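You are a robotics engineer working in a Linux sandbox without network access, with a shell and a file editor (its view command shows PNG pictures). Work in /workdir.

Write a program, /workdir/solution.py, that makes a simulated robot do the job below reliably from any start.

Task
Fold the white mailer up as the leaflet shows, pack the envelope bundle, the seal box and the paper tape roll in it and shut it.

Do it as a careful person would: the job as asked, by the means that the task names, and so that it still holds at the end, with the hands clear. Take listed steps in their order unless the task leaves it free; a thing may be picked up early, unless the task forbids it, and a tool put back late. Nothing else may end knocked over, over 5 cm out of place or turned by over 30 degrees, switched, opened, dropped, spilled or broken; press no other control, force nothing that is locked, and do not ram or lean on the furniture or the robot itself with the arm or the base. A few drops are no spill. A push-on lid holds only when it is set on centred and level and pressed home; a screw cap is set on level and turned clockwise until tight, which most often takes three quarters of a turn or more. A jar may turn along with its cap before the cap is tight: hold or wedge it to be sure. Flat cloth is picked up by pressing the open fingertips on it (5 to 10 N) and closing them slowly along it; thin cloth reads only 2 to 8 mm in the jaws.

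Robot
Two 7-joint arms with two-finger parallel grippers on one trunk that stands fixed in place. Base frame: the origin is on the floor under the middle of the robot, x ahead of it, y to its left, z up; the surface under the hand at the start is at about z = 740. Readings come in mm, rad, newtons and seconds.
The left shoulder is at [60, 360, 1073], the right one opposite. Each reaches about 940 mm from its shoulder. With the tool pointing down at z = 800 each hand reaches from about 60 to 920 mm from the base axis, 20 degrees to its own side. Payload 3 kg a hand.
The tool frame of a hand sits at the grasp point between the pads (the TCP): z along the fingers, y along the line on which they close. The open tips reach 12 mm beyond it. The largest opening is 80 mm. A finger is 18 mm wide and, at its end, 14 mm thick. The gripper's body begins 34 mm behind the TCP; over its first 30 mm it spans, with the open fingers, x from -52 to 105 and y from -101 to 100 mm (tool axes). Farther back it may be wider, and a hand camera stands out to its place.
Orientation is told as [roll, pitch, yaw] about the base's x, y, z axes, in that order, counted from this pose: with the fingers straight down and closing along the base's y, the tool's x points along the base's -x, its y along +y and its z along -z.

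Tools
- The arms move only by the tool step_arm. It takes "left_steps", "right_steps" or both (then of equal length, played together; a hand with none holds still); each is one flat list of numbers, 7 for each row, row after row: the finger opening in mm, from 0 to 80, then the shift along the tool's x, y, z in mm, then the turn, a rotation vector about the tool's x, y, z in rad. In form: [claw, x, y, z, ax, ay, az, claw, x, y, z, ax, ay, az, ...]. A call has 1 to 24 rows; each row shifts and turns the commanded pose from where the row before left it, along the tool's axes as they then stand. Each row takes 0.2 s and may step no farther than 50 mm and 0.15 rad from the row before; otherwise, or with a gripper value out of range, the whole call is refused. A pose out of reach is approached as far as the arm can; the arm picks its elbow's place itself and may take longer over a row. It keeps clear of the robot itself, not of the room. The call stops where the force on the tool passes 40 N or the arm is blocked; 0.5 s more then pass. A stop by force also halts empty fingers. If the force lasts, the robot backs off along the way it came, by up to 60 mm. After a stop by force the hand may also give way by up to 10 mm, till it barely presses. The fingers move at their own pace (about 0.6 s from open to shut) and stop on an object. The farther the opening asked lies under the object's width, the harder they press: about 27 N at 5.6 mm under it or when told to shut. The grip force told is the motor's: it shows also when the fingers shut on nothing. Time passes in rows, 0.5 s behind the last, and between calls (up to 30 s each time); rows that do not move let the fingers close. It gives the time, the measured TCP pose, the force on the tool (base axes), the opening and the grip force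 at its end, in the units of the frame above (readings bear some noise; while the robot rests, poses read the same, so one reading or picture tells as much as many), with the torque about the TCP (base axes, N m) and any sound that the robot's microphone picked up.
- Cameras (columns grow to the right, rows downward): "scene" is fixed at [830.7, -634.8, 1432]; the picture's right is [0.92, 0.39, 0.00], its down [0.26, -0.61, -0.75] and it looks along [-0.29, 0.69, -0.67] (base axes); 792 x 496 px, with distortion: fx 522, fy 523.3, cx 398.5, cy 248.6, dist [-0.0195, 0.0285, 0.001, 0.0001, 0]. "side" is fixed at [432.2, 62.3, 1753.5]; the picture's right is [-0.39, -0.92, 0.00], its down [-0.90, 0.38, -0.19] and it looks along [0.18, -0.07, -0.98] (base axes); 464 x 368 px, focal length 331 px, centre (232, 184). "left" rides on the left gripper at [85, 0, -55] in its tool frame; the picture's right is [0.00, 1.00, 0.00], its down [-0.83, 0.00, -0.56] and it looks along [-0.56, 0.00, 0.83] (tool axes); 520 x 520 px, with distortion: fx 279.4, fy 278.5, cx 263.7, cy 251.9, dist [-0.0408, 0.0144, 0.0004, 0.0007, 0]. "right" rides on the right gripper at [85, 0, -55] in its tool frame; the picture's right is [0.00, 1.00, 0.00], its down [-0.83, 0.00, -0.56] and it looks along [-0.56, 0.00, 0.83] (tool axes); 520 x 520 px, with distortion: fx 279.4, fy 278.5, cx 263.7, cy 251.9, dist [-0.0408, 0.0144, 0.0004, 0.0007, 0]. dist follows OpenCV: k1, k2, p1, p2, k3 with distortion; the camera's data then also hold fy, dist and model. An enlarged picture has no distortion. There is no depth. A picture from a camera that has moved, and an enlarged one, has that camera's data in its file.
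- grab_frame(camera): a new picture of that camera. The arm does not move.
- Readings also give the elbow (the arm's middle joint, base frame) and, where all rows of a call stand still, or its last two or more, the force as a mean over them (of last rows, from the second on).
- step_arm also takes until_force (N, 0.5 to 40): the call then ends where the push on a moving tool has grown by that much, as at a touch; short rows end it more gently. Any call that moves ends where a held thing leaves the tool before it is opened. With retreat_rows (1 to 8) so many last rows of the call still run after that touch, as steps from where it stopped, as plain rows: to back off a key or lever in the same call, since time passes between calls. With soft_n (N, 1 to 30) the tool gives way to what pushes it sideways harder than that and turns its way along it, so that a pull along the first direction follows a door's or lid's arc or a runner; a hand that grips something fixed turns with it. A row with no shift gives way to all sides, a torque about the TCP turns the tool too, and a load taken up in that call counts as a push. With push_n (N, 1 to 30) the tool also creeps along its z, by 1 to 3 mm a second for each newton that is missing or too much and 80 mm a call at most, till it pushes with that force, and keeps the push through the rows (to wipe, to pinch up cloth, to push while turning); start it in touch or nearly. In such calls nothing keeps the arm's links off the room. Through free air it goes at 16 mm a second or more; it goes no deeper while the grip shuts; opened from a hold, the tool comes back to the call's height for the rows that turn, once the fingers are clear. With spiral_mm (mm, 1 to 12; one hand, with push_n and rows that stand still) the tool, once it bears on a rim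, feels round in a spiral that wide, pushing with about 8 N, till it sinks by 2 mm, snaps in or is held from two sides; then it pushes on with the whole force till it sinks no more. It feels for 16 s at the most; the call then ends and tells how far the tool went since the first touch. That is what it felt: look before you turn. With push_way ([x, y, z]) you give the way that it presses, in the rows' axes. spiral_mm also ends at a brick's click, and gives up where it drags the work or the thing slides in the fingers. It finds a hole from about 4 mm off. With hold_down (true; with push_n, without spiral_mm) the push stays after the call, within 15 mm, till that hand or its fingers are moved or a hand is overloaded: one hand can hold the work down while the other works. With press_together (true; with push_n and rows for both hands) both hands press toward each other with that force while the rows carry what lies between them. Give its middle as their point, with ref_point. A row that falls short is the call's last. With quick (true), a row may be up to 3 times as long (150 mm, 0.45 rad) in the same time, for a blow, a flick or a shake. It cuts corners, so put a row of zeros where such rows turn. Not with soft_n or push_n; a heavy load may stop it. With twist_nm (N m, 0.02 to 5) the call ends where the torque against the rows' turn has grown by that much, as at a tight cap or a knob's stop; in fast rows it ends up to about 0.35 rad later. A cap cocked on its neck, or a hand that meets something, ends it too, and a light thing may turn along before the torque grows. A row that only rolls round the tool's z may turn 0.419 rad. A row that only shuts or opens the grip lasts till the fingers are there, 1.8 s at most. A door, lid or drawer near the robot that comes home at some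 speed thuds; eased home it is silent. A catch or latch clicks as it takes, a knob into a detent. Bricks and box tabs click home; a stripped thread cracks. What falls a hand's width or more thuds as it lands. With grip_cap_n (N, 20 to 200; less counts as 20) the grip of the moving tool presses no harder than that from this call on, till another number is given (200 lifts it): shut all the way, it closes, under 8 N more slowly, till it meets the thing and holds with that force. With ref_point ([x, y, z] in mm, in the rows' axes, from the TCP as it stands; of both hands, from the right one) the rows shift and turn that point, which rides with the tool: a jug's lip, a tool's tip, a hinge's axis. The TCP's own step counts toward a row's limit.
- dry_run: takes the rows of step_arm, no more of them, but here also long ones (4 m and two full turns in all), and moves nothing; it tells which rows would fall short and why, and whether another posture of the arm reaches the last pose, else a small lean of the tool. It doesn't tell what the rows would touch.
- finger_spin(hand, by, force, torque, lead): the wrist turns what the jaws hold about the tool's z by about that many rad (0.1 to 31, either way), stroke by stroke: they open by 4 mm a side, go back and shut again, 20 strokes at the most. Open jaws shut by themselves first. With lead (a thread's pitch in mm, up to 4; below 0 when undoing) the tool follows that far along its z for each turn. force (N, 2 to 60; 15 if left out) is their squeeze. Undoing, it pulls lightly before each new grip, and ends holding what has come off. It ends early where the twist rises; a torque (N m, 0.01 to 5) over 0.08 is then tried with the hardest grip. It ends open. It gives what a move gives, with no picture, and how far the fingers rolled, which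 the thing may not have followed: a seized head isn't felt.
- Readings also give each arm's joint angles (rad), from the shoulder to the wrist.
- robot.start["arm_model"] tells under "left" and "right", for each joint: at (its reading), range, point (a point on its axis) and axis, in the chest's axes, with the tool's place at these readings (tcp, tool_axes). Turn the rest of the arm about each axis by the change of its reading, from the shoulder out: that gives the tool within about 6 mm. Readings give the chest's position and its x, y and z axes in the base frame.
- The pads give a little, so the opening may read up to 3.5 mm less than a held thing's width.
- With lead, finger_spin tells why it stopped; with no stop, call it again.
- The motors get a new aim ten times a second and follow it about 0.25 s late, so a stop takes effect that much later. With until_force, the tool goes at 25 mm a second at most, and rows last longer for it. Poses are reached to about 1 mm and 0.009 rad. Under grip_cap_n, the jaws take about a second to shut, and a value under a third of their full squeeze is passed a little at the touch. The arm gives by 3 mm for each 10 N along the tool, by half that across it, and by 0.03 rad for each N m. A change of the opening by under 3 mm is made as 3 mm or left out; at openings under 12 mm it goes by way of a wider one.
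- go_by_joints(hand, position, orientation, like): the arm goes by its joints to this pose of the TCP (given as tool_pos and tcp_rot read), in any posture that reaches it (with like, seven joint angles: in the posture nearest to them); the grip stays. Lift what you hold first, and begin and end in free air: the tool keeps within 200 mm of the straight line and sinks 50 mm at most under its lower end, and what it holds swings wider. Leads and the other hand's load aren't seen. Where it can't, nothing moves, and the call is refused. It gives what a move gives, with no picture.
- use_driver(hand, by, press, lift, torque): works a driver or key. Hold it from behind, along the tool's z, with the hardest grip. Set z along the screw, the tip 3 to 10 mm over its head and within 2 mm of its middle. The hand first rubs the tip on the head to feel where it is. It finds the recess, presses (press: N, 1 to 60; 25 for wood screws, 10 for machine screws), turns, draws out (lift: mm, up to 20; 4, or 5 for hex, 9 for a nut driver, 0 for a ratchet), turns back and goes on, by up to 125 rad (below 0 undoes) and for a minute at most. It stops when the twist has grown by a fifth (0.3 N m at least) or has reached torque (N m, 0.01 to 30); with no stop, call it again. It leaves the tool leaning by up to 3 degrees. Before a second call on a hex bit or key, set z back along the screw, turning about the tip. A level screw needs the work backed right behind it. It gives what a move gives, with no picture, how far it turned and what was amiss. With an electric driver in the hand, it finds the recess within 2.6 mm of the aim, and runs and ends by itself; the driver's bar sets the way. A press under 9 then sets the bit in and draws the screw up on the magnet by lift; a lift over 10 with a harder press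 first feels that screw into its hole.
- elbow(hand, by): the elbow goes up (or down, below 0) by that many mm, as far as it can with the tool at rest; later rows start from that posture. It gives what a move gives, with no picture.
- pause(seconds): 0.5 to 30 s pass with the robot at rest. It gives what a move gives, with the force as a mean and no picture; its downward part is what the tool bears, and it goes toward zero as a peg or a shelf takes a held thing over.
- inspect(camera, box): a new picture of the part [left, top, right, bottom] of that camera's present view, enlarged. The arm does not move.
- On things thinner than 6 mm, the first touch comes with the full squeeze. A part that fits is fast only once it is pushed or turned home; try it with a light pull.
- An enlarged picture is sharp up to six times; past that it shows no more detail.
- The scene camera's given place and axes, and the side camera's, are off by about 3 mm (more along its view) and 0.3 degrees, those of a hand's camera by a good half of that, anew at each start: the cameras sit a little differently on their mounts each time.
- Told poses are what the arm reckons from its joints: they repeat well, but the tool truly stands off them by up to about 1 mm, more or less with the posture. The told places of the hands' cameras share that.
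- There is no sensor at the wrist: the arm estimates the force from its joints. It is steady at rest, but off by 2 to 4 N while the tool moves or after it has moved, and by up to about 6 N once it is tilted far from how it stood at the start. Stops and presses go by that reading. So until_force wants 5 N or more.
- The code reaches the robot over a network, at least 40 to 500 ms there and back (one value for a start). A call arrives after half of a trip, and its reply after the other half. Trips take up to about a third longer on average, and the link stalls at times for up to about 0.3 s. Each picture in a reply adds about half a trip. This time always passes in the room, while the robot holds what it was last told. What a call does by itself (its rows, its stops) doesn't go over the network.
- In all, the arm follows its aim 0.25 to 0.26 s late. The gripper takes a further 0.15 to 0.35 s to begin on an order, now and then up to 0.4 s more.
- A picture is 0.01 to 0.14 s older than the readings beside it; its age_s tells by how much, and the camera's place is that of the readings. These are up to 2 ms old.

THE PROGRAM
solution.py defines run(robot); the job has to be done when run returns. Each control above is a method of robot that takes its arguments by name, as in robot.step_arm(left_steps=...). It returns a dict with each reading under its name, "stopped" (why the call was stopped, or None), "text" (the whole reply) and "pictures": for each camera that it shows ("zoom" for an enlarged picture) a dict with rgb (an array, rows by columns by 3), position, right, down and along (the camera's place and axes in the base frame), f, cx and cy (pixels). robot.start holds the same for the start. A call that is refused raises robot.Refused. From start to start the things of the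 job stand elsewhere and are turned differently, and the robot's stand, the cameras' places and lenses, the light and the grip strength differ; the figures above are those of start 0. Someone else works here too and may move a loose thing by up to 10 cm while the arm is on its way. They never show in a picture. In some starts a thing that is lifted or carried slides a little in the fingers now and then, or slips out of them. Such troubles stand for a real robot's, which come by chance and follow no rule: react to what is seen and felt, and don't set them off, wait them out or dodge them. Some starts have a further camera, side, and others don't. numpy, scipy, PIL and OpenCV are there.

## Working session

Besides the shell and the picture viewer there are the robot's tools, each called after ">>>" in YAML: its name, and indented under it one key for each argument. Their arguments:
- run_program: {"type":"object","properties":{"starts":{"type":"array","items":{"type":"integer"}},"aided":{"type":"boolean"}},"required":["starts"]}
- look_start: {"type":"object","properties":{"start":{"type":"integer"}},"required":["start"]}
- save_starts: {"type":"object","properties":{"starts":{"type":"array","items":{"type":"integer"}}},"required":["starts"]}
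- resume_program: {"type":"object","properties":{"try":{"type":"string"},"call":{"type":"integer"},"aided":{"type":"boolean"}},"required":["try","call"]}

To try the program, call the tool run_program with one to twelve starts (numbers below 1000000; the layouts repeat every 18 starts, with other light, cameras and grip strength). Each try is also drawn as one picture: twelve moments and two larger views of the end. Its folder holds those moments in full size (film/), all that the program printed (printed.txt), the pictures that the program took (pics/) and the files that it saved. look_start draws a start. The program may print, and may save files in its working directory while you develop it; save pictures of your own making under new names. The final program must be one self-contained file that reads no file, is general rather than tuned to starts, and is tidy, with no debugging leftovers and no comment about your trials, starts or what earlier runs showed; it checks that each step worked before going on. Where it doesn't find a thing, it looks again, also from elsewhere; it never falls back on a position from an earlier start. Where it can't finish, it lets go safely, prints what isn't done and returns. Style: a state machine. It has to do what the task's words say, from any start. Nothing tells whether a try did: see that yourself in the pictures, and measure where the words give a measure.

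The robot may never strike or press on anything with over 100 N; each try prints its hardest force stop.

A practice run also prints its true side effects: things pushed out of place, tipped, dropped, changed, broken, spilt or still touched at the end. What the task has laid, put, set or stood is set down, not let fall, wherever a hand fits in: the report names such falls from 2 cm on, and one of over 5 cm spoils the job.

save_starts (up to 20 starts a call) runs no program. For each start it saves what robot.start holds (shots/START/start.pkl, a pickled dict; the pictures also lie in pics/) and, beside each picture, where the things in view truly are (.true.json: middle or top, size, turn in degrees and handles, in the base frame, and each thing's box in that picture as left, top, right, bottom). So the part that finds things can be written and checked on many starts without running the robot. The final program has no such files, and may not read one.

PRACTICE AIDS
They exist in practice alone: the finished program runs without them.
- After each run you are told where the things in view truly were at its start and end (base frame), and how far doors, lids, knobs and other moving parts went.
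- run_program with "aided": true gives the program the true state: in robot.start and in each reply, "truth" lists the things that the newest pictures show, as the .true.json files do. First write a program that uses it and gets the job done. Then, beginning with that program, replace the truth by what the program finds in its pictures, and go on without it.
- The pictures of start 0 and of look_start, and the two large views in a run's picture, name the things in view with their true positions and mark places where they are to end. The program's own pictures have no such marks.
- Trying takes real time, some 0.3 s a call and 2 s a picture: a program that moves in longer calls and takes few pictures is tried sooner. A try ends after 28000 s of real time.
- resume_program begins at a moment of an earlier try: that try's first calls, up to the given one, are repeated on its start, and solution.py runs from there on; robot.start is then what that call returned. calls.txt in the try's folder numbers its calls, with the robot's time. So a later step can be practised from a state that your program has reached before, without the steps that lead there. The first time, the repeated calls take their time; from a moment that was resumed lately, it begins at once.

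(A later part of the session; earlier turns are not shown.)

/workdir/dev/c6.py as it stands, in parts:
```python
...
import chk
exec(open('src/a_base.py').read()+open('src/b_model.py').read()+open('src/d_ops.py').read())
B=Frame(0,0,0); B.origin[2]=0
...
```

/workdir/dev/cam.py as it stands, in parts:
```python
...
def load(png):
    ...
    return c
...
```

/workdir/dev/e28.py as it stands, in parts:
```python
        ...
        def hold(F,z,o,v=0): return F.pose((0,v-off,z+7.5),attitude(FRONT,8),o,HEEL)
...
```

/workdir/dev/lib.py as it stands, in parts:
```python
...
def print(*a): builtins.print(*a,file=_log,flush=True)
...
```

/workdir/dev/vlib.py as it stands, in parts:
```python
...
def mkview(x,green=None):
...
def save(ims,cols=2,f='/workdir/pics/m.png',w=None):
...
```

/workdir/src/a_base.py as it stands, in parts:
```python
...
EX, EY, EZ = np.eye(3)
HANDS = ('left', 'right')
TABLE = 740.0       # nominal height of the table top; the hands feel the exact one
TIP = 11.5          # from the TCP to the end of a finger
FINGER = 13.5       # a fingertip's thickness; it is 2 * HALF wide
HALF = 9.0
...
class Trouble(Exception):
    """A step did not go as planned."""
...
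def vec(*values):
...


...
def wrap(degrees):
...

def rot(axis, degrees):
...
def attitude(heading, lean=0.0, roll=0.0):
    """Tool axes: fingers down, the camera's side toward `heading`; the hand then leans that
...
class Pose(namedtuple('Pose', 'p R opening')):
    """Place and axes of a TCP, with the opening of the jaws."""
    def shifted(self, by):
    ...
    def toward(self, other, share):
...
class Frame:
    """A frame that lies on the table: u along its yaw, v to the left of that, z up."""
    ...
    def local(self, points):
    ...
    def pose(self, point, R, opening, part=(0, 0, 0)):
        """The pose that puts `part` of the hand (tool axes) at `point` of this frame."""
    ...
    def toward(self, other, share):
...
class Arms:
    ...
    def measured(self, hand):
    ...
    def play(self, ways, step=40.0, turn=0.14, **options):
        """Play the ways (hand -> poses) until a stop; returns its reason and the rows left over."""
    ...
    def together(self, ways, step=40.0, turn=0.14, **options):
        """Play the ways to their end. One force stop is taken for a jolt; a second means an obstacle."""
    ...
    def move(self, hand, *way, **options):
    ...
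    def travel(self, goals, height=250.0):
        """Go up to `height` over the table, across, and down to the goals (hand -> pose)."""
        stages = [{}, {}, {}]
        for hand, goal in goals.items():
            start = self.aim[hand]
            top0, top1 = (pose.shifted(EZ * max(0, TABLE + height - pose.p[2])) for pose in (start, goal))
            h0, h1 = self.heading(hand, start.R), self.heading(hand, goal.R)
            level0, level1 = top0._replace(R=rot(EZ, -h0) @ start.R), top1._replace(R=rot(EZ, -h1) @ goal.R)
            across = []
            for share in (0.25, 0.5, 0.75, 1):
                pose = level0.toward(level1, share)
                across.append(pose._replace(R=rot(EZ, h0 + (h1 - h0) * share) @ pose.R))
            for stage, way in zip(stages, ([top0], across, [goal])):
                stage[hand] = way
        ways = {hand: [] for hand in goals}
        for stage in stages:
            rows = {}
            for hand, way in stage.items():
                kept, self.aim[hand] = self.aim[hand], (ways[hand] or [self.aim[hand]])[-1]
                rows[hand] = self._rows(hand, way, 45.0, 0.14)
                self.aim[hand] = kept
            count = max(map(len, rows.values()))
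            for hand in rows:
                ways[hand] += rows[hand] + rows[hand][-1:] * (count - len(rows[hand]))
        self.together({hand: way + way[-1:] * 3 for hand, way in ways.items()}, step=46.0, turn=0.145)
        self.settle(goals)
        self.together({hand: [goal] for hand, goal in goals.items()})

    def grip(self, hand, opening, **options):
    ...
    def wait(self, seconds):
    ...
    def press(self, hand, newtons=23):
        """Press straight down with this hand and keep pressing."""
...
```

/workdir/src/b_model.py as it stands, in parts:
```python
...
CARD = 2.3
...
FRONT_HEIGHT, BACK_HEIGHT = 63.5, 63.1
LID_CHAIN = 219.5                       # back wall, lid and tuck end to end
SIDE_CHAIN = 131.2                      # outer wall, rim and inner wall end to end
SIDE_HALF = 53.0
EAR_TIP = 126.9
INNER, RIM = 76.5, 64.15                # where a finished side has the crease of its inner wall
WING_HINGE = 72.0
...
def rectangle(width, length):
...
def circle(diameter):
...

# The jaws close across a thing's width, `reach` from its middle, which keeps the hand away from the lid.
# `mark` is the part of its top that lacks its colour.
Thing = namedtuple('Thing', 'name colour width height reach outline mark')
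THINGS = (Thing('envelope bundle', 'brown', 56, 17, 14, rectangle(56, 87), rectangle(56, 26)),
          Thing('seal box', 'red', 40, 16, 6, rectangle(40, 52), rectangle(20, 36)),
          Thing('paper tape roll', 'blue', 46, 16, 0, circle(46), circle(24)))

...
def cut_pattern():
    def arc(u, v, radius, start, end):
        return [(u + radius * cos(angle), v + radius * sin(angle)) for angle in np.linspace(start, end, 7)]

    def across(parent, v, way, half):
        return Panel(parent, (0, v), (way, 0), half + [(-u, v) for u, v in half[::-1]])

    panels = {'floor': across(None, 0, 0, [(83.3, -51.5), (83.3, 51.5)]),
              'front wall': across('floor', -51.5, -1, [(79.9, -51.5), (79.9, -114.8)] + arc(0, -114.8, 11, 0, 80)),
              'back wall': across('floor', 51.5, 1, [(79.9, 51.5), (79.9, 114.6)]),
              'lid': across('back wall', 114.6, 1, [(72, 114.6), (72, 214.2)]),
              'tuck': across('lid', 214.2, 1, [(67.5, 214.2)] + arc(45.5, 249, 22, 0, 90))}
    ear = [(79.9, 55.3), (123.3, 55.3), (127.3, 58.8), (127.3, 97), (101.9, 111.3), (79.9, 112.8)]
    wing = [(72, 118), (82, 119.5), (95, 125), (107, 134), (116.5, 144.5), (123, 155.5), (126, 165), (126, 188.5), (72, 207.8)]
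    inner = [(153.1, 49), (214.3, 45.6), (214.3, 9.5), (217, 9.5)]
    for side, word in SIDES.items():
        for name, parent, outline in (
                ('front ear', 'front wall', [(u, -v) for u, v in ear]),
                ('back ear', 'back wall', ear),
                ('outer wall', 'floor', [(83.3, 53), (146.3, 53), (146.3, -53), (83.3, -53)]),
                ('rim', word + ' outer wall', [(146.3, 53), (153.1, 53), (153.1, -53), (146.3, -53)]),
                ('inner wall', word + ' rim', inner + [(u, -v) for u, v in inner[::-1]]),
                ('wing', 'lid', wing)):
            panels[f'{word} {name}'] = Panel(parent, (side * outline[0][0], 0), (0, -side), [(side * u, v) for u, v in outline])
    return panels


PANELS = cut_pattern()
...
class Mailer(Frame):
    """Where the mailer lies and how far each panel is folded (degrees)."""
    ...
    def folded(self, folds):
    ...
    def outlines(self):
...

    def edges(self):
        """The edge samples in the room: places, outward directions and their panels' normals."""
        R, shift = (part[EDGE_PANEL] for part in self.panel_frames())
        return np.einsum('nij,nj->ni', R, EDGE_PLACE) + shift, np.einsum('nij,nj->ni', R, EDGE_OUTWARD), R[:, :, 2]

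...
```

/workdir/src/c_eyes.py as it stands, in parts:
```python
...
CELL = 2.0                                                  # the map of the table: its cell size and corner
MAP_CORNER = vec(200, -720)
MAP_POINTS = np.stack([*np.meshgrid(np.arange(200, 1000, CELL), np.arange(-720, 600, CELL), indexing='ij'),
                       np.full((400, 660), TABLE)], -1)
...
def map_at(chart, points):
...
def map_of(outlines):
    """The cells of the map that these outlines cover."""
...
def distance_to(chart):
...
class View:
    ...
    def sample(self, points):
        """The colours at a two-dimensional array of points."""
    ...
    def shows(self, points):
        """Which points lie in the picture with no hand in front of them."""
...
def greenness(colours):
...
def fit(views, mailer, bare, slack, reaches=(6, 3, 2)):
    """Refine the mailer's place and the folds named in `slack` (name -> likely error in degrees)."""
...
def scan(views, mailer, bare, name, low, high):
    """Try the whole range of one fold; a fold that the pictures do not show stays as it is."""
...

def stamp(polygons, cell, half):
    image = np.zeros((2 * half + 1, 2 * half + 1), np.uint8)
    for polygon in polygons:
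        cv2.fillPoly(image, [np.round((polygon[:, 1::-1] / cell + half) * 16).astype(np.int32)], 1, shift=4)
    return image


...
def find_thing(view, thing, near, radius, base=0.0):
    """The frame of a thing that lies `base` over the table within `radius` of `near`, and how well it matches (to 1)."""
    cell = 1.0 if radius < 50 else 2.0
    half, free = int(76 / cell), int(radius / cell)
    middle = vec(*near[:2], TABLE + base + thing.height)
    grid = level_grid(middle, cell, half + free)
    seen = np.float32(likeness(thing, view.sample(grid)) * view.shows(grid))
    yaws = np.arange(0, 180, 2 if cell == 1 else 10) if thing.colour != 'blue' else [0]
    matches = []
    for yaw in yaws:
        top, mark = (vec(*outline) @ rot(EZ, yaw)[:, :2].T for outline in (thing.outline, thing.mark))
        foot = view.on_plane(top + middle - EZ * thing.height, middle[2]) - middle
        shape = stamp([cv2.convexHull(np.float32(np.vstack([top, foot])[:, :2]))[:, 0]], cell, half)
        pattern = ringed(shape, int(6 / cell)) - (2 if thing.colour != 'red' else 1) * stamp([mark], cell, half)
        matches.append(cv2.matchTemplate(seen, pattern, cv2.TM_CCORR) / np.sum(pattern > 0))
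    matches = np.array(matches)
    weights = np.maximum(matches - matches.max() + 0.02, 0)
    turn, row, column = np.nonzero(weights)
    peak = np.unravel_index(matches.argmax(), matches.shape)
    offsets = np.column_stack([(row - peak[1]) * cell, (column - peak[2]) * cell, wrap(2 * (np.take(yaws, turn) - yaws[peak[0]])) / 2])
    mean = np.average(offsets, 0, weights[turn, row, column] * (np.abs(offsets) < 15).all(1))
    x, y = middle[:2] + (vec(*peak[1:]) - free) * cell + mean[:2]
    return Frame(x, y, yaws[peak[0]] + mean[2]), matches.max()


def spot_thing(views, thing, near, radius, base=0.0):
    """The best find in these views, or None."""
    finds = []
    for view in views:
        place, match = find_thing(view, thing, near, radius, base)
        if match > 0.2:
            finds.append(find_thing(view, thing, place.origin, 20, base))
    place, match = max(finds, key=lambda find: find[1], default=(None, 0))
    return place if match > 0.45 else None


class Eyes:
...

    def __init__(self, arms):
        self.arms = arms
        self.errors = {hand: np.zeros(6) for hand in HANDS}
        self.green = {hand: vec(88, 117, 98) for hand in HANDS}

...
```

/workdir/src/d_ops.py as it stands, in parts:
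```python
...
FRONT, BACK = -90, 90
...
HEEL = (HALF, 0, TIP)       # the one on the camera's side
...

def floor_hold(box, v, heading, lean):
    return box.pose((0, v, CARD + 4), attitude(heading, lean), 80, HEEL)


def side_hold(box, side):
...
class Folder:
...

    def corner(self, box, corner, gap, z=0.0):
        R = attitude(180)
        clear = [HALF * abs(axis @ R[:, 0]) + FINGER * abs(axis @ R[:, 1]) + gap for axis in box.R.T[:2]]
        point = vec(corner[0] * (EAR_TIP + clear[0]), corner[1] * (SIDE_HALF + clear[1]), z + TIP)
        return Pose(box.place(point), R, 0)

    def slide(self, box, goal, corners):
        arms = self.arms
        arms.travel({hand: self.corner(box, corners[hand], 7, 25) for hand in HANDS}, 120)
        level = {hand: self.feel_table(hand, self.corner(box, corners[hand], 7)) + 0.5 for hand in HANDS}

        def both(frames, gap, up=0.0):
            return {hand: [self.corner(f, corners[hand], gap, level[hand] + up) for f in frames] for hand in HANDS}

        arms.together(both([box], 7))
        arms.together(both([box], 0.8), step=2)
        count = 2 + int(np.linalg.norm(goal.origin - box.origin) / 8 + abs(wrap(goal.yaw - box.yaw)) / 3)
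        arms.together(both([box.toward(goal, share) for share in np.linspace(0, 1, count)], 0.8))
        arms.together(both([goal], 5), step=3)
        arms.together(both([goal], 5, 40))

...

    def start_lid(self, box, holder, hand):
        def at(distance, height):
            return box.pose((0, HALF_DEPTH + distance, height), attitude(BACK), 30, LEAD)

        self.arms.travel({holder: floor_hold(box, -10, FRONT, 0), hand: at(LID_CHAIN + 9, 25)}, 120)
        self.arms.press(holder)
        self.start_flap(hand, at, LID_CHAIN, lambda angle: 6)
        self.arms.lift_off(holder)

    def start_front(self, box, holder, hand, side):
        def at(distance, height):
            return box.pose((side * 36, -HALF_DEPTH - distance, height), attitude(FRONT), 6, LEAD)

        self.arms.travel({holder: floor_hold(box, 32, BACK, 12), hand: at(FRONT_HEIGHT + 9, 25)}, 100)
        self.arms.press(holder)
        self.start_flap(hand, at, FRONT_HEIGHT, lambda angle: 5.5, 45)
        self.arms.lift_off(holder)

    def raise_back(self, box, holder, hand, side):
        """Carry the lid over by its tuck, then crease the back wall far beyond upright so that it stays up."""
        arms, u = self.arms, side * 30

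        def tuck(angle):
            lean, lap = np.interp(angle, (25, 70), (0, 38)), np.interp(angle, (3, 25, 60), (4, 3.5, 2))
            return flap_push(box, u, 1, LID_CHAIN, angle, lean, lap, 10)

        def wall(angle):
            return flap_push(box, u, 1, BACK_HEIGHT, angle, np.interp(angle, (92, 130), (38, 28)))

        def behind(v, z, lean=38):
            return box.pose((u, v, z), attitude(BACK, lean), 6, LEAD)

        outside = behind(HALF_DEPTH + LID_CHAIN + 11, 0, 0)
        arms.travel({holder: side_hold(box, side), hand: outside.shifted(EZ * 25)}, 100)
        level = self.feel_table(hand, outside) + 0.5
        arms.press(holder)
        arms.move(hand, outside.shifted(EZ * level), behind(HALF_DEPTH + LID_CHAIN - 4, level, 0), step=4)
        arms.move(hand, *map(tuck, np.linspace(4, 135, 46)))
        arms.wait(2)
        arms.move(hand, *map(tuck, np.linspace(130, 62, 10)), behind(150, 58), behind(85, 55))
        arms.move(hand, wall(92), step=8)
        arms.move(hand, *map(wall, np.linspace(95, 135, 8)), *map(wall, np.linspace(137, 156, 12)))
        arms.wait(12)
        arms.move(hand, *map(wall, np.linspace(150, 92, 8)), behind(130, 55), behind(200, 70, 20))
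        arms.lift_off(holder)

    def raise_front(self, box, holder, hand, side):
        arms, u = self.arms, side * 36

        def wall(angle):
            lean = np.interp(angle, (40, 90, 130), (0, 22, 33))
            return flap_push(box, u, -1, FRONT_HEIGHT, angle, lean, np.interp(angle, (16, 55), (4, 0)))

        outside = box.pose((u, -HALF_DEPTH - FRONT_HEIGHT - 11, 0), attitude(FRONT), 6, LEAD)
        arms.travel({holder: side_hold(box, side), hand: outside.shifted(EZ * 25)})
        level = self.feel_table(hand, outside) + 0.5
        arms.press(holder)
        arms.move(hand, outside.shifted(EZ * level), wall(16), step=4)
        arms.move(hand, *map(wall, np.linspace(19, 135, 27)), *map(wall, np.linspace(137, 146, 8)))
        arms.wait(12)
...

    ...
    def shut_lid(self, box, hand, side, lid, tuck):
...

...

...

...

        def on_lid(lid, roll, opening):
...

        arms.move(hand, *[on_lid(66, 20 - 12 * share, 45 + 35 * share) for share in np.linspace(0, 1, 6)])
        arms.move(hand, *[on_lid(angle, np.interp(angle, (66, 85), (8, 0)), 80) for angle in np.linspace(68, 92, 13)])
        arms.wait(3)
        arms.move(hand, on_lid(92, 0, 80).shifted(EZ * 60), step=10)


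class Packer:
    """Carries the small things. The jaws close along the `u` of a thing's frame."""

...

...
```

View /workdir/pics/m.png

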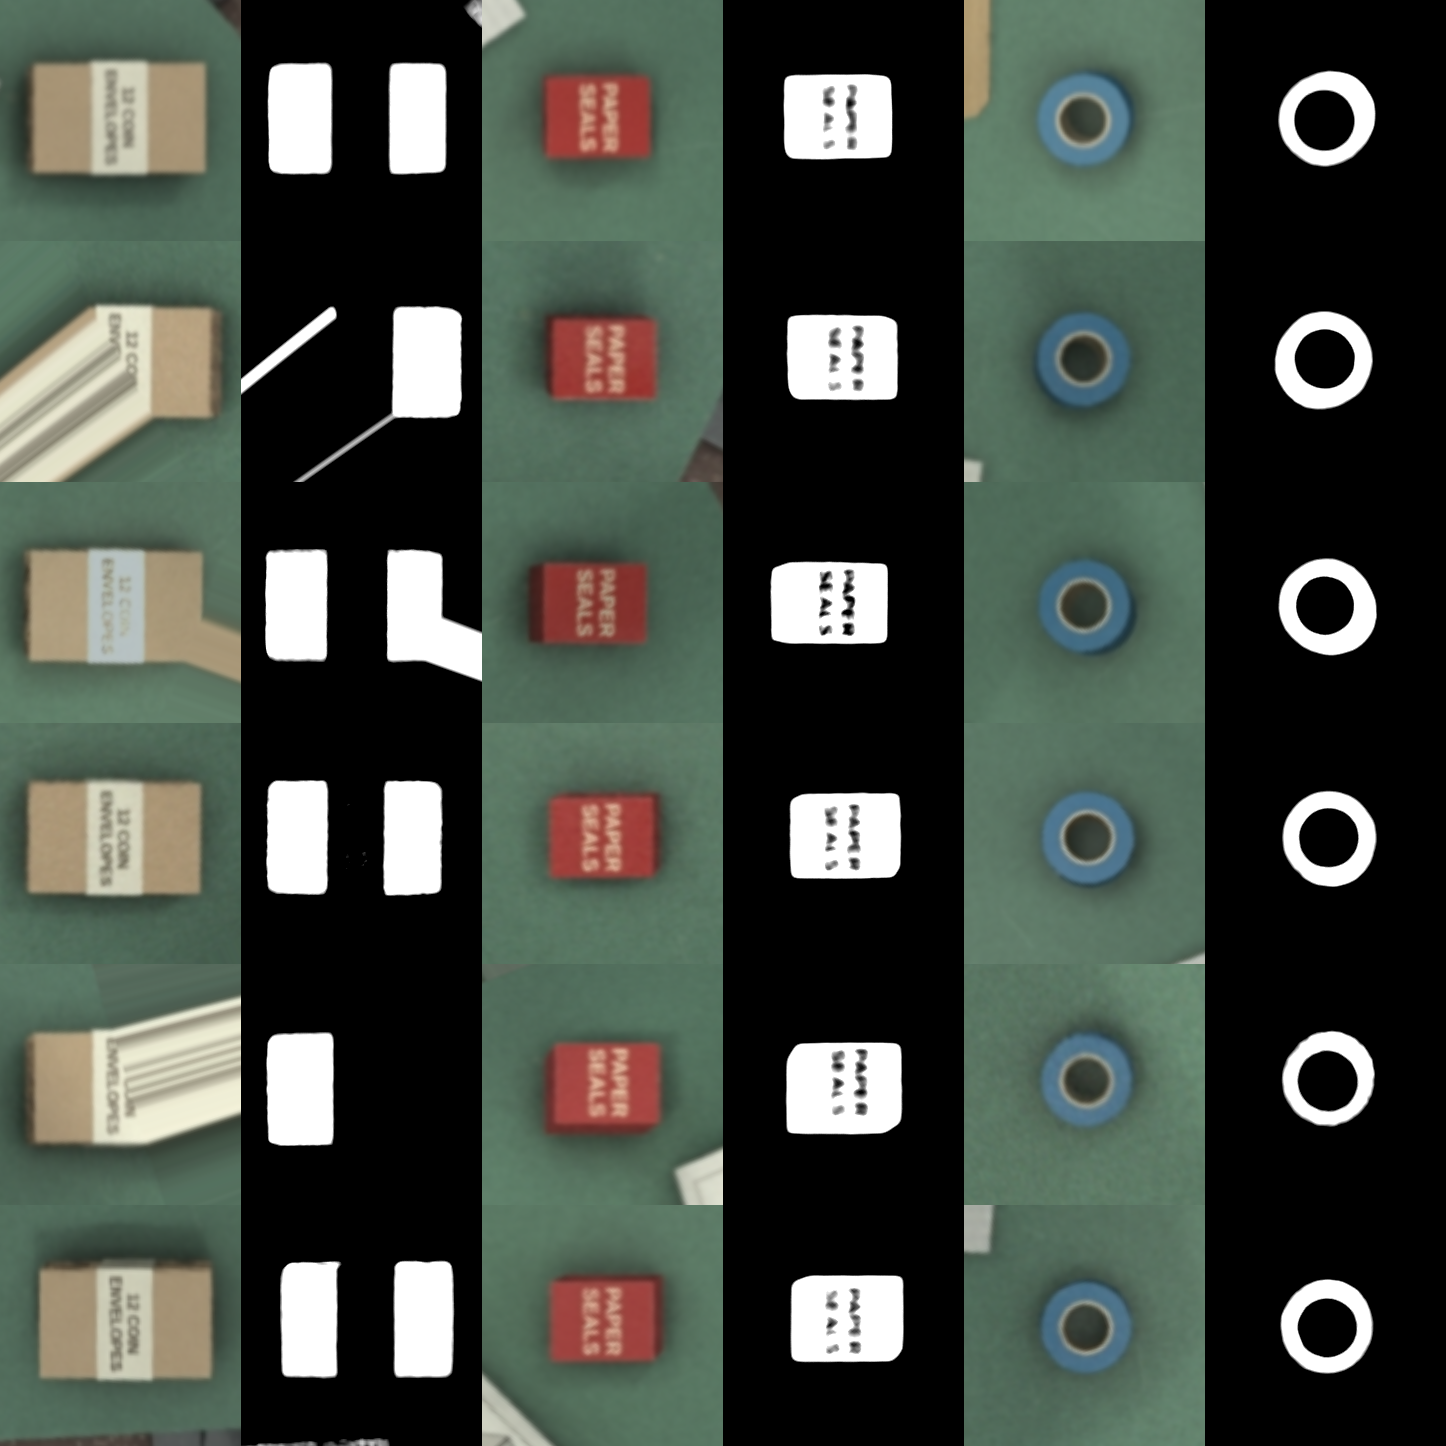

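```bash
cd /workdir && for r in 031 032 033 034 040; do echo == $r; grep -v feel_table runs/${r}_start0/log.txt | awk '{k=$3; sub(/:.*/,"",k); if(k!=p && NR>1) print last; p=k; last=$0} END{print last}' | sed -E 's/[LR]\[[^]]*\]F\[[^]]*\]o[0-9]+//g' | cut -c1-150; done | head -70
```

```text
== 031
[4] 51s start_front:382  | ([592.0, 52.0, 741.0], 180.0, 0) l=4  
[11] 63s start_flap:365  | ([593.0, 44.0, 741.0], -179.0, 0) l=4  
[12] 64s start_front:384  | ([593.0, 44.0, 741.0], -179.0, 0) l=4  
[28] 118s raise_back:412  | ([593.0, 47.0, 741.0], -178.0, 0) bw=92 lbe=-22 l=9 rbe=-22  
[42] 158s raise_front:429  | ([593.0, -3.0, 741.0], 177.0, 0) bw=89 fw=40 l=9 rbe=-22  
[43] 160s   | ([593.0, -3.0, 741.0], 177.0, 0) bw=89 fw=40 l=9 rbe=-22  
== 032
[4] 51s start_front:382  | ([591.0, 52.0, 741.0], 180.0, 0) l=4  
[10] 62s start_flap:365  | ([592.0, 52.0, 741.0], 180.0, 0) fw=17 l=4  
[11] 63s start_front:384  | ([592.0, 51.0, 742.0], 180.0, 0) fw=17 l=4  
[27] 116s raise_back:412  | ([592.0, 54.0, 741.0], -179.0, 0) bw=91 fw=17 lbe=-19 l=9 rbe=-19  
[40] 157s raise_front:429  | ([593.0, 51.0, 741.0], 180.0, 0) bw=91 fw=86 l=9 rbe=-19  
[42] 162s   | ([593.0, 51.0, 741.0], 180.0, 0) bw=91 fw=86 l=9 rbe=-19  
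[47] 173s pinch_front:436  | ([593.0, 51.0, 742.0], -180.0, 0) bw=88 fw=88 lbe=-19 l=9  
[48] 178s carry:446  | ([561.0, -1.0, 742.0], -90.0, 0) bw=86 fw=88 lbe=-19 l=9  
[51] 180s   | ([561.0, -1.0, 742.0], -90.0, 0) bw=86 fw=88 lbe=-19 l=9  
== 033
[13] 217s fold_ear:459  | ([561.0, -1.0, 742.0], -90.0, 0) bw=80 fw=88 lbe=-19 rbe=85  
[15] 222s start_side:465  | ([561.0, -1.0, 742.0], -90.0, 0) bw=81 fw=88 lbe=-19 rfe=89  
[21] 233s start_flap:365  | ([561.0, -1.0, 742.0], -90.0, 0) bw=81 fw=88 lbe=-19 rfe=89 rwt=5  
level 0.30000000000002275
[28] 249s roll_side:489  | ([561.0, -1.0, 741.0], -90.0, 0) bw=81 fw=89 l=8 rbe=98 rfe=90 riw=26 row=90 rwt=83  
[31] 251s   | ([561.0, -1.0, 742.0], -90.0, 0) bw=81 fw=89 lbe=-19 l=8 rbe=98 rfe=90 riw=26 row=90 rwt=84  
== 034
[5] 257s   | ([561.0, -1.0, 741.0], -90.0, 0) bw=82 fw=89 rbe=90 rfe=90 riw=102 row=90 rwt=71  
[8] 259s   | ([561.0, -1.0, 742.0], -90.0, 0) bw=82 fw=89 rbe=89 rfe=90 riw=106 row=90 rwt=73  
[9] 261s   | ([561.0, -1.0, 742.0], -90.0, 0) bw=82 fw=89 rbe=90 rfe=90 riw=106 row=90 rwt=74  
[10] 262s   | ([561.0, -1.0, 742.0], -90.0, 0) bw=82 fw=89 rbe=90 rfe=90 riw=106 row=90 rwt=74  
[12] 264s   | ([561.0, -1.0, 742.0], -90.0, 0) bw=82 fw=89 rbe=89 rfe=90 riw=105 row=90 rwt=74  
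[13] 266s   | ([561.0, -1.0, 742.0], -90.0, 0) bw=82 fw=89 rbe=89 rfe=90 riw=105 row=90 rwt=74  
== 040
[6] 390s lock_side:515  | ([560.0, -1.0, 742.0], -90.0, 0) bw=89 fw=89 lfe=89 liw=90 low=90 lwt=89 l=6 riw=91 row=90 rwt=88  
[7] 391s leave_side:519  | ([560.0, -1.0, 742.0], -90.0, 0) bw=89 fw=89 lfe=89 liw=90 low=90 lwt=89 l=6 riw=91 row=90 rwt=88  
[8] 395s   | ([560.0, -1.0, 742.0], -90.0, 0) bw=89 fw=89 lfe=89 liw=90 low=90 lwt=89 l=6 riw=91 row=90 rwt=88  
[9] 396s   | ([560.0, -1.0, 742.0], -90.0, 0) bw=89 fw=89 lfe=89 liw=90 low=90 lwt=89 l=6 riw=91 row=90 rwt=88  
[11] 399s let_go_front:444  | ([560.0, -1.0, 741.0], -90.0, 0) bw=89 fw=89 lfe=89 liw=90 low=90 lwt=89 l=6 riw=91 row=90 rwt=88  
[13] 405s   | ([560.0, -1.0, 741.0], -90.0, 0) lfe=89 liw=90 low=90 lwt=89 row=90 rwt=88  
[17] 408s   | ([560.0, -1.0, 741.0], -90.0, 0) lfe=89 liw=90 low=90 lwt=89 rwt=88  
```

```bash
cd /workdir && python3 - <<'EOF'
s=open('src/b_model.py').read()
s=s.replace("rectangle(56, 87), rectangle(56, 26))","rectangle(56, 87), rectangle(56, 28))").replace("'red', 40, 16, 6, rectangle(40, 52), rectangle(20, 36))","'red', 16, 9, rectangle(40, 52), rectangle(1, 1))").replace("'blue', 46, 16, 0, circle(46), circle(24))","'blue', 16, 8, circle(46), circle(27))").replace("'brown', 56, 17, 14","'brown', 17, 14").replace("'name colour width height reach outline mark'","'name colour height reach outline mark'")
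s=s.replace("# The jaws close across a thing's width, `reach` from its middle, which keeps the hand away from the lid.","# A thing is gripped `reach` from its middle, which keeps the hand away from the lid.")
s=s.replace('''    def edges(self):''','''    def height(self, name):
        """How far the highest corner of a panel is lifted."""
        return self.outlines()[list(PANELS).index(name)][:, 2].max() - TABLE - CARD / 2

    def edges(self):''')
open('src/b_model.py','w').write(s)

s=open('src/c_eyes.py').read()
s=s.replace("(2 if thing.colour != 'red' else 1) * stamp([mark], cell, half)","2 * stamp([mark], cell, half)").replace("match > 0.45 else None","match > 0.58 else None")
s=s.replace('''def stamp(polygons''','''def track(views, mailer, bare, changed):
    """Measure the mailer, which is about where it was; the folds in `changed` may be anywhere."""
    slack = {name: 25 if name in changed else 3 for name, angle in mailer.folds.items() if name in changed or angle}
    mailer = fit(views, mailer, bare, slack, (10, 6, 3))
    for name in changed:
        mailer = scan(views, mailer, bare, name, -25, 125)
    return fit(views, mailer, bare, slack, (3, 2))


def stamp(polygons''')
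open('src/c_eyes.py','w').write(s)

s=open('src/a_base.py').read()
s=s.replace("top0, top1 = (pose.shifted(EZ * max(0, TABLE + height - pose.p[2])) for pose in (start, goal))",
"top0, top1 = (pose.shifted(EZ * (max(TABLE + height, start.p[2], goal.p[2]) - pose.p[2])) for pose in (start, goal))")
open('src/a_base.py','w').write(s)

s=open('src/d_ops.py').read()
s=s.replace('''    def corner(self, box, corner, gap, z=0.0):
        R = attitude(180)
        clear = [HALF * abs(axis @ R[:, 0]) + FINGER * abs(axis @ R[:, 1]) + gap for axis in box.R.T[:2]]
        point = vec(corner[0] * (EAR_TIP + clear[0]), corner[1] * (SIDE_HALF + clear[1]), z + TIP)
        return Pose(box.place(point), R, 0)

    def slide(self, box, goal, corners):
        arms = self.arms
        arms.travel({hand: self.corner(box, corners[hand], 7, 25) for hand in HANDS}, 120)
        level = {hand: self.feel_table(hand, self.corner(box, corners[hand], 7)) + 0.5 for hand in HANDS}

        def both(frames, gap, up=0.0):
            return {hand: [self.corner(f, corners[hand], gap, level[hand] + up) for f in frames] for hand in HANDS}
''','''    def slide(self, box, goal, corners):
        arms = self.arms
        arms.travel({hand: in_corner(box, corners[hand], 7, 25) for hand in HANDS}, 120)
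        self.confirm(HANDS)
        level = {hand: self.feel_table(hand, in_corner(box, corners[hand], 7)) + 0.5 for hand in HANDS}

        def both(frames, gap, up=0.0):
            return {hand: [in_corner(f, corners[hand], gap, level[hand] + up) for f in frames] for hand in HANDS}
''')
s=s.replace('''        count = 2 + int(np.linalg.norm(goal.origin - box.origin) / 8 + abs(wrap(goal.yaw - box.yaw)) / 3)
        arms.together(both([box.toward(goal, share) for share in np.linspace(0, 1, count)], 0.8))
''','''        arms.together(both(slide_way(box, goal, 8, 3), 0.8))
''')
s=s.replace('''def floor_hold(''','''def in_corner(box, corner, gap, z=0.0):
    """Shut fingertips in the inside corner between an ear and a side."""
    R = attitude(180)
    clear = [HALF * abs(axis @ R[:, 0]) + FINGER * abs(axis @ R[:, 1]) + gap for axis in box.R.T[:2]]
    return Pose(box.place((corner[0] * (EAR_TIP + clear[0]), corner[1] * (SIDE_HALF + clear[1]), z + TIP)), R, 0)


def about_pivot(pivot, yaw):
    return Frame(*(pivot - rot(EZ, yaw) @ PIVOT)[:2], yaw)


def slide_way(box, goal, step, turn):
    """The blank goes straight to where it has room, and turns there."""
    start, end, by = box.place(PIVOT), goal.place(PIVOT), wrap(goal.yaw - box.yaw)
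    return ([about_pivot(pivot, box.yaw) for pivot in np.linspace(start, end, 2 + int(np.linalg.norm(end - start) / step))]
            + [about_pivot(end, box.yaw + angle) for angle in np.linspace(0, by, 2 + int(abs(by) / turn))])


def floor_hold(''')
s=s.replace('''    def __init__(self, arms):
        self.arms = arms

    def feel_table''','''    def __init__(self, arms, confirm):
        self.arms = arms
        self.confirm = confirm      # called with the hands that have come close: is the mailer still there?

    def feel_table''')
s=s.replace('''        self.arms.travel({holder: floor_hold(box, -10, FRONT, 0), hand: at(LID_CHAIN + 9, 25)}, 120)
        self.arms.press(holder)
''','''        self.come_to(holder, floor_hold(box, -10, FRONT, 0), hand, at(LID_CHAIN + 9, 25), 120)
        self.arms.press(holder)
''').replace('''        self.arms.travel({holder: floor_hold(box, 32, BACK, 12), hand: at(FRONT_HEIGHT + 9, 25)}, 100)
''','''        self.come_to(holder, floor_hold(box, 32, BACK, 12), hand, at(FRONT_HEIGHT + 9, 25), 120)
''').replace('''        arms.travel({holder: side_hold(box, side), hand: outside.shifted(EZ * 25)}, 100)
''','''        self.come_to(holder, side_hold(box, side), hand, outside.shifted(EZ * 25), 120)
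''').replace('''        arms.travel({holder: side_hold(box, side), hand: outside.shifted(EZ * 25)})
''','''        self.come_to(holder, side_hold(box, side), hand, outside.shifted(EZ * 25), 250)
''').replace('''    def start_lid(self''','''    def come_to(self, holder, hold, hand, pose, height):
        self.arms.travel({holder: hold.shifted(EZ * 25), hand: pose}, height)
        self.confirm(HANDS)
        self.arms.move(holder, hold, step=15)

    def start_lid(self''')
s=s.replace('''        arms.move(hand, *[on_lid(66, 20 - 12 * share, 45 + 35 * share) for share in np.linspace(0, 1, 6)])
        arms.move(hand, *[on_lid(angle, np.interp(angle, (66, 85), (8, 0)), 80) for angle in np.linspace(68, 92, 13)])
        arms.wait(3)
        arms.move(hand, on_lid(92, 0, 80).shifted(EZ * 60), step=10)
''','''        arms.move(hand, *[on_lid(66 + 3 * share, 20 - 20 * share, 45 + 15 * share) for share in np.linspace(0, 1, 12)])
        arms.move(hand, *[on_lid(angle, 0, 60) for angle in np.linspace(70, 92, 12)])
        arms.wait(3)
        arms.move(hand, on_lid(92, 0, 60).shifted(EZ * 60), step=10)
''')
a=s.index("class Packer")
s=s[:a]+'''# How a thing is held: `frame` lies at its middle with the jaws closing along u, `reach` ahead of the fingers' heels.
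Grasp = namedtuple('Grasp', 'frame width reach')


def grasp_pose(frame, v, height, opening):
    """The fingers' heels at `v`, holding a thing whose bottom is `height` over the table."""
    return frame.pose((0, v, height + 7.5), attitude(FRONT, 8), opening, HEEL)


class Packer:
    """The movements that carry the small things."""

    def __init__(self, arms):
        self.arms = arms

    def hover(self, hand, grasp):
        self.arms.travel({hand: grasp_pose(grasp.frame, -grasp.reach, 55, 80)}, 120)

    def pick(self, hand, grasp):
        arms, opening = self.arms, min(80, grasp.width + 26)

        def at(height, opening):
            return grasp_pose(grasp.frame, -grasp.reach, height, opening)

        arms.move(hand, at(55, opening), at(20, opening), step=20)
        stop, _ = arms.play({hand: [at(0, opening)]}, step=5, until_force=9)
        if stop:
            raise Trouble('a finger came down on something')
        arms.grip(hand, 0)
        arms.move(hand, at(28, 0), step=15)
        self.check(hand, grasp)

    def check(self, hand, grasp):
        if abs(self.arms.measured(hand).opening - grasp.width) > 6:
            raise Trouble('the jaws do not hold the thing')

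    def put_down(self, hand, grasp, frame):
        arms, opening = self.arms, min(80, grasp.width + 20)
        arms.travel({hand: grasp_pose(frame, -grasp.reach, 28, 0)}, 45)
        self.check(hand, grasp)
        arms.play({hand: [grasp_pose(frame, -grasp.reach, 0, 0)]}, step=5, until_force=9)
        arms.grip(hand, opening)
        arms.move(hand, grasp_pose(frame, -grasp.reach, 50, opening), step=25)

    def bring(self, hand, grasp, box, side):
        """Low over the table, wide round the wings, to the mailer's side."""
        arms = self.arms
        u, v, _ = box.local(arms.aim[hand].p)
        if v > -20 and side * u < 250:
            arms.move(hand, arms.aim[hand].shifted(box.R[:, 0] * (side * 250 - u)), step=25)
        arms.travel({hand: grasp_pose(box, -22, 28, 0).shifted(box.R[:, 0] * side * 250)}, 45)
        arms.move(hand, grasp_pose(box, -22, 28, 0).shifted(box.R[:, 0] * side * 140), step=25)
        self.check(hand, grasp)

    def lay(self, hand, grasp, box, side, height):
        """Over the rim in front of the lid, and down onto what is packed so far, or till the palm meets the rims."""
        arms, opening = self.arms, grasp.width + 10
        v = min(4.5 - grasp.reach, -5 - 0.22 * max(0, height - 15))
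        over = min(v, 1 - grasp.reach)
        arms.move(hand, *[grasp_pose(box, over, z, 0).shifted(box.R[:, 0] * side * u) for u, z in ((135, 28), (125, 74), (0, 74))], step=25)
        self.check(hand, grasp)
        arms.play({hand: [grasp_pose(box, v, 64, 0), grasp_pose(box, v, max(height + 1, 15), 0)]}, step=5, until_force=9)
        arms.grip(hand, opening)
        arms.move(hand, grasp_pose(box, -15, 85, opening), step=25)
'''
open('src/d_ops.py','w').write(s)
s=open('src/b_model.py').read()
s=s.replace("EAR_TIP = 126.9\n","EAR_TIP = 127.3\nPIVOT = vec(0, 43, 0)                   # about this point the flat blank turns in the least room\n")
open('src/b_model.py','w').write(s)
EOF
cat > src/e_plan.py <<'EOF'


# ---------------------------------------------------------------- room to work

SHOULDERS = {'left': vec(60, 360), 'right': vec(60, -360)}
ARM_REACH = 780.0
WALLS_UP = {'front wall': 90, 'back wall': 90}

# The walls are raised with the blank at `flat`, its lid to one side; the rest is done at `upright`, its front wall
# toward the robot. `corners` are where the hands slide it, `parking` where to put the things that are in the way.
Plan = namedtuple('Plan', 'flat upright corners parking')


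def footprint(thing, place):
    return place.place([(u, v, 0) for u, v in thing.outline])


def radius_of(thing):
    return np.linalg.norm(thing.outline, axis=1).max()


def patch(frame, u0, u1, v0, v1):
    return frame.place([(u0, v0, 0), (u1, v0, 0), (u1, v1, 0), (u0, v1, 0)])


def overreach(hand, points):
    return np.maximum(0, np.linalg.norm(points[..., :2] - SHOULDERS[hand], axis=-1) - ARM_REACH)


class Table:
    """The table as the first pictures show it: where it is bare, and where something stands that has to stay."""

    def __init__(self, views, blank, places):
        green = np.any([(greenness(view.sample(MAP_POINTS)) > 0.5) & view.shows(MAP_POINTS) for view in views], 0)
        green = cv2.morphologyEx(np.uint8(green), cv2.MORPH_OPEN, np.ones((3, 3), np.uint8))
        top = cv2.fillPoly(np.zeros_like(green), [cv2.convexHull(cv2.findNonZero(green))], 1) > 0
        loose = distance_to(map_of(blank.outlines())) < 5
        loose |= distance_to(map_of(footprint(thing, place) for thing, place in places.items())) < 12
        self.bare = cv2.morphologyEx(np.uint8(top & (green | loose)), cv2.MORPH_CLOSE, np.ones((5, 5), np.uint8)) > 0
        self.edge = np.median(MAP_POINTS[top.argmax(0), 0, 0][top.any(0)])
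        self.to_fixed = distance_to(~self.bare & (MAP_POINTS[..., 0] > self.edge + 10))
        self.to_back = distance_to(~self.bare & (MAP_POINTS[..., 0] > self.edge + 380))

    def back(self, y):
        """How far out the table is bare round this y."""
        blocked = (self.to_back == 0) & (np.abs(MAP_POINTS[..., 1] - y) < 150)
        return MAP_POINTS[..., 0][blocked].min(initial=self.edge + 600)

    def plan(self, blank, places):
        options = [self.weigh(blank, places, y, yaw, far) for y in range(-200, 201, 20) for yaw in (0, 180) for far in HANDS]
        return min(filter(None, options), key=lambda option: option[0])[1]

    def weigh(self, blank, places, y, yaw, far):
        """The cost and the plan of working round this y, with the blank at `yaw` and the hand `far` in the far corner."""
        lid_way, back = 1 if yaw == 0 else -1, self.back(y)
        flat = about_pivot(vec(max(self.edge + 188, min(back - 240, max(590, self.edge + 195))), y, TABLE), yaw)
        upright = Frame(max(self.edge + 110, min(560, back - 215)), y - lid_way * 20, -90)
        corners = {hand: (lid_way if hand == far else -lid_way, lid_way if hand == 'left' else -lid_way) for hand in HANDS}
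        way = slide_way(blank, flat, 30, 8)
        tips = {hand: np.array([in_corner(frame, corners[hand], 7).p for frame in way]) for hand in HANDS}
        if np.min(tips['left'][:, 1] - tips['right'][:, 1]) < 90:
            return None

        walled = blank.folded(WALLS_UP)
        swept = map_of([outline for frame in way for outline in blank.at(frame).outlines()]
                       + [patch(flat.toward(upright, share), -218, 218, -55, 55) for share in np.linspace(0, 1, 12)])
        fingers = map_of([patch(flat, -50, 50, -150, 310), patch(upright, -262, 262, -50, 0)]
                         + [patch(Frame(*tip[:2], 0), -14, 14, -18, 18) for hand in HANDS for tip in tips[hand]])
        lying = distance_to(map_of(blank.outlines())) < 6
        cost = 0.5 * abs(y) + 0.3 * abs(wrap(yaw - blank.yaw))
        cost += 2 * np.sum((swept & (self.to_fixed < 5) | fingers & (self.to_fixed == 0)) & ~lying)
        cost += sum(10 * overreach(hand, tips[hand]).max() + 500 * (tips[hand][0, 0] < self.edge + 10) for hand in HANDS)

        to_work = distance_to(swept | fingers)
        to_box = distance_to(map_of([patch(upright, -85, 85, -55, 55), patch(upright, -128, 128, 35, 55)]))
        staying = {thing: place for thing, place in places.items() if map_at(to_box, place.origin) > 125
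                   and to_work[map_of([footprint(thing, place)])].min(initial=99) > 8}
        parking = {}
        for thing in places:
            if thing not in staying:
                spot, lack = self.parking_spot(thing, places, places | parking, to_work, to_box, upright.origin[1])
                parking[thing] = spot
                cost += 40 + 20 * lack
        return cost, Plan(flat, upright, corners, parking)

    def parking_spot(self, thing, places, taken, to_work, to_box, middle):
        """The nearest place out of the way, on the thing's own side, and by how many mm it lacks room."""
        points, radius, start = MAP_POINTS[::3, ::3], radius_of(thing), places[thing].origin
        hand = 'left' if start[1] > middle else 'right'
        room = [to_work[::3, ::3] - radius - 14, to_box[::3, ::3] - 135, self.to_fixed[::3, ::3] - radius - 6,
                self.to_back[::3, ::3] - 75, points[..., 0] - self.edge - radius - 6, -overreach(hand, points + 30 * EX),
                (points[..., 1] - middle) * np.sign(start[1] - middle) - 120]
        room += [np.linalg.norm(points - place.origin, axis=-1) - radius - radius_of(other) - 32
                 for other, place in taken.items() if other != thing]
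        lack = -np.minimum(np.min(room, 0), 0)
        best = np.unravel_index(np.argmin(20 * lack + 0.1 * np.linalg.norm(points - start, axis=-1)), lack.shape)
        return Frame(*points[best][:2], -90 + 180), lack[best]

    def grasp(self, thing, place, hand, others):
        """The way round to take a thing that keeps the hand's body off the leaflets and its fingers off `others`."""
        to_others, options = distance_to(map_of(others)), []
        for turn in range(0, 360, 30 if thing.colour == 'blue' else 90):
            frame = Frame(*place.origin[:2], place.yaw + turn)
            width = np.ptp(frame.local(footprint(thing, place))[:, 0])
            body = frame.place([(u, v - thing.reach, 0) for u, v in ((-101, 0), (101, 0), (0, -108))])
            tips = frame.place([(way * (width / 2 + out), 0, 0) for way in (-1, 1) for out in (13, 27)])
            heading = wrap(frame.yaw - 90 - (150 if hand == 'left' else 210))
            cost = abs(heading) + 200 * (abs(heading) > 85) + 5 * np.sum(np.maximum(0, 30 - map_at(self.to_back, body)))
            cost += 20 * np.sum(np.maximum(0, 13 - map_at(to_others, tips))) + 1e4 * (width > 62)
            options.append((cost, Grasp(frame, width, thing.reach)))
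        return min(options, key=lambda option: option[0])[1]
EOF
cat > dev/v4.py <<'EOF'
exec(open('/workdir/dev/vlib.py').read())
ims=[]
for s in (1,3,6,10,12,16):
    d=pickle.load(open(f'/workdir/runs/045_start{s}/survey.pkl','rb')); V=[mkview(x) for x in d][:4]
    T={t['name']:t for x in d for t in x[4]}; t=T['white mailer']; t0=time.time()
    M=Mailer(*t['centre'][:2],t['yaw']); pl={th:Frame(*T[th.name]['centre'][:2],T[th.name]['yaw']) for th in THINGS}
    tb=Table(V,M,pl); t1=time.time(); P=tb.plan(M,pl)
    print(s,tb.edge,tb.back(0),P.flat.origin[:2],P.flat.yaw,P.upright.origin[:2],P.corners,{k.colour:v.origin[:2] for k,v in P.parking.items()},round(t1-t0,1),round(time.time()-t1,1))
    im=np.uint8(np.where(tb.bare[...,None],(60,120,80),np.where(tb.to_fixed[...,None]==0,(200,200,200),(0,0,0)))).copy()
    def poly(os,c):
        for o in os: cv2.polylines(im,[np.round((o[:,:2]-MAP_CORNER)/CELL)[:,::-1].astype(np.int32)],True,c,1)
    poly(M.outlines(),(255,255,255)); poly(M.at(P.flat).outlines(),(255,255,0)); poly(M.folded(WALLS_UP).at(P.upright).outlines(),(0,255,255))
    poly([footprint(k,v) for k,v in pl.items()],(255,255,255)); poly([footprint(k,v) for k,v in P.parking.items()],(255,0,0))
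    ims.append(im[::-1,::-1])
save(ims,2)
EOF
python3 dev/v4.py
```

```text
1 446.0 904.0 [641. -97.] 180 [ 560. -120.] {'left': (1, -1), 'right': (-1, 1)} {'brown': array([584., 204.]), 'blue': array([ 728., -414.])} 2.1 1.8
3 396.0 828.0 [588. -43.] 0 [560. -20.] {'left': (1, 1), 'right': (-1, -1)} {'red': array([440., 240.])} 2.3 1.5
6 398.0 892.0 [ 593. -103.] 0 [560. -80.] {'left': (-1, 1), 'right': (1, -1)} {'blue': array([ 470., -306.])} 1.9 0.8
10 346.0 834.0 [590. -83.] 0 [560. -60.] {'left': (-1, 1), 'right': (1, -1)} {'brown': array([440., 204.]), 'red': array([758., 186.])} 2.2 0.9
12 398.0 814.0 [586.  63.] 180 [560.  40.] {'left': (-1, -1), 'right': (1, 1)} {} 2.2 1.3
16 348.0 792.0 [562. -77.] 180 [ 560. -100.] {'left': (-1, -1), 'right': (1, 1)} {'red': array([716., 138.]), 'blue': array([ 488., -420.])} 2.4 1.9
```

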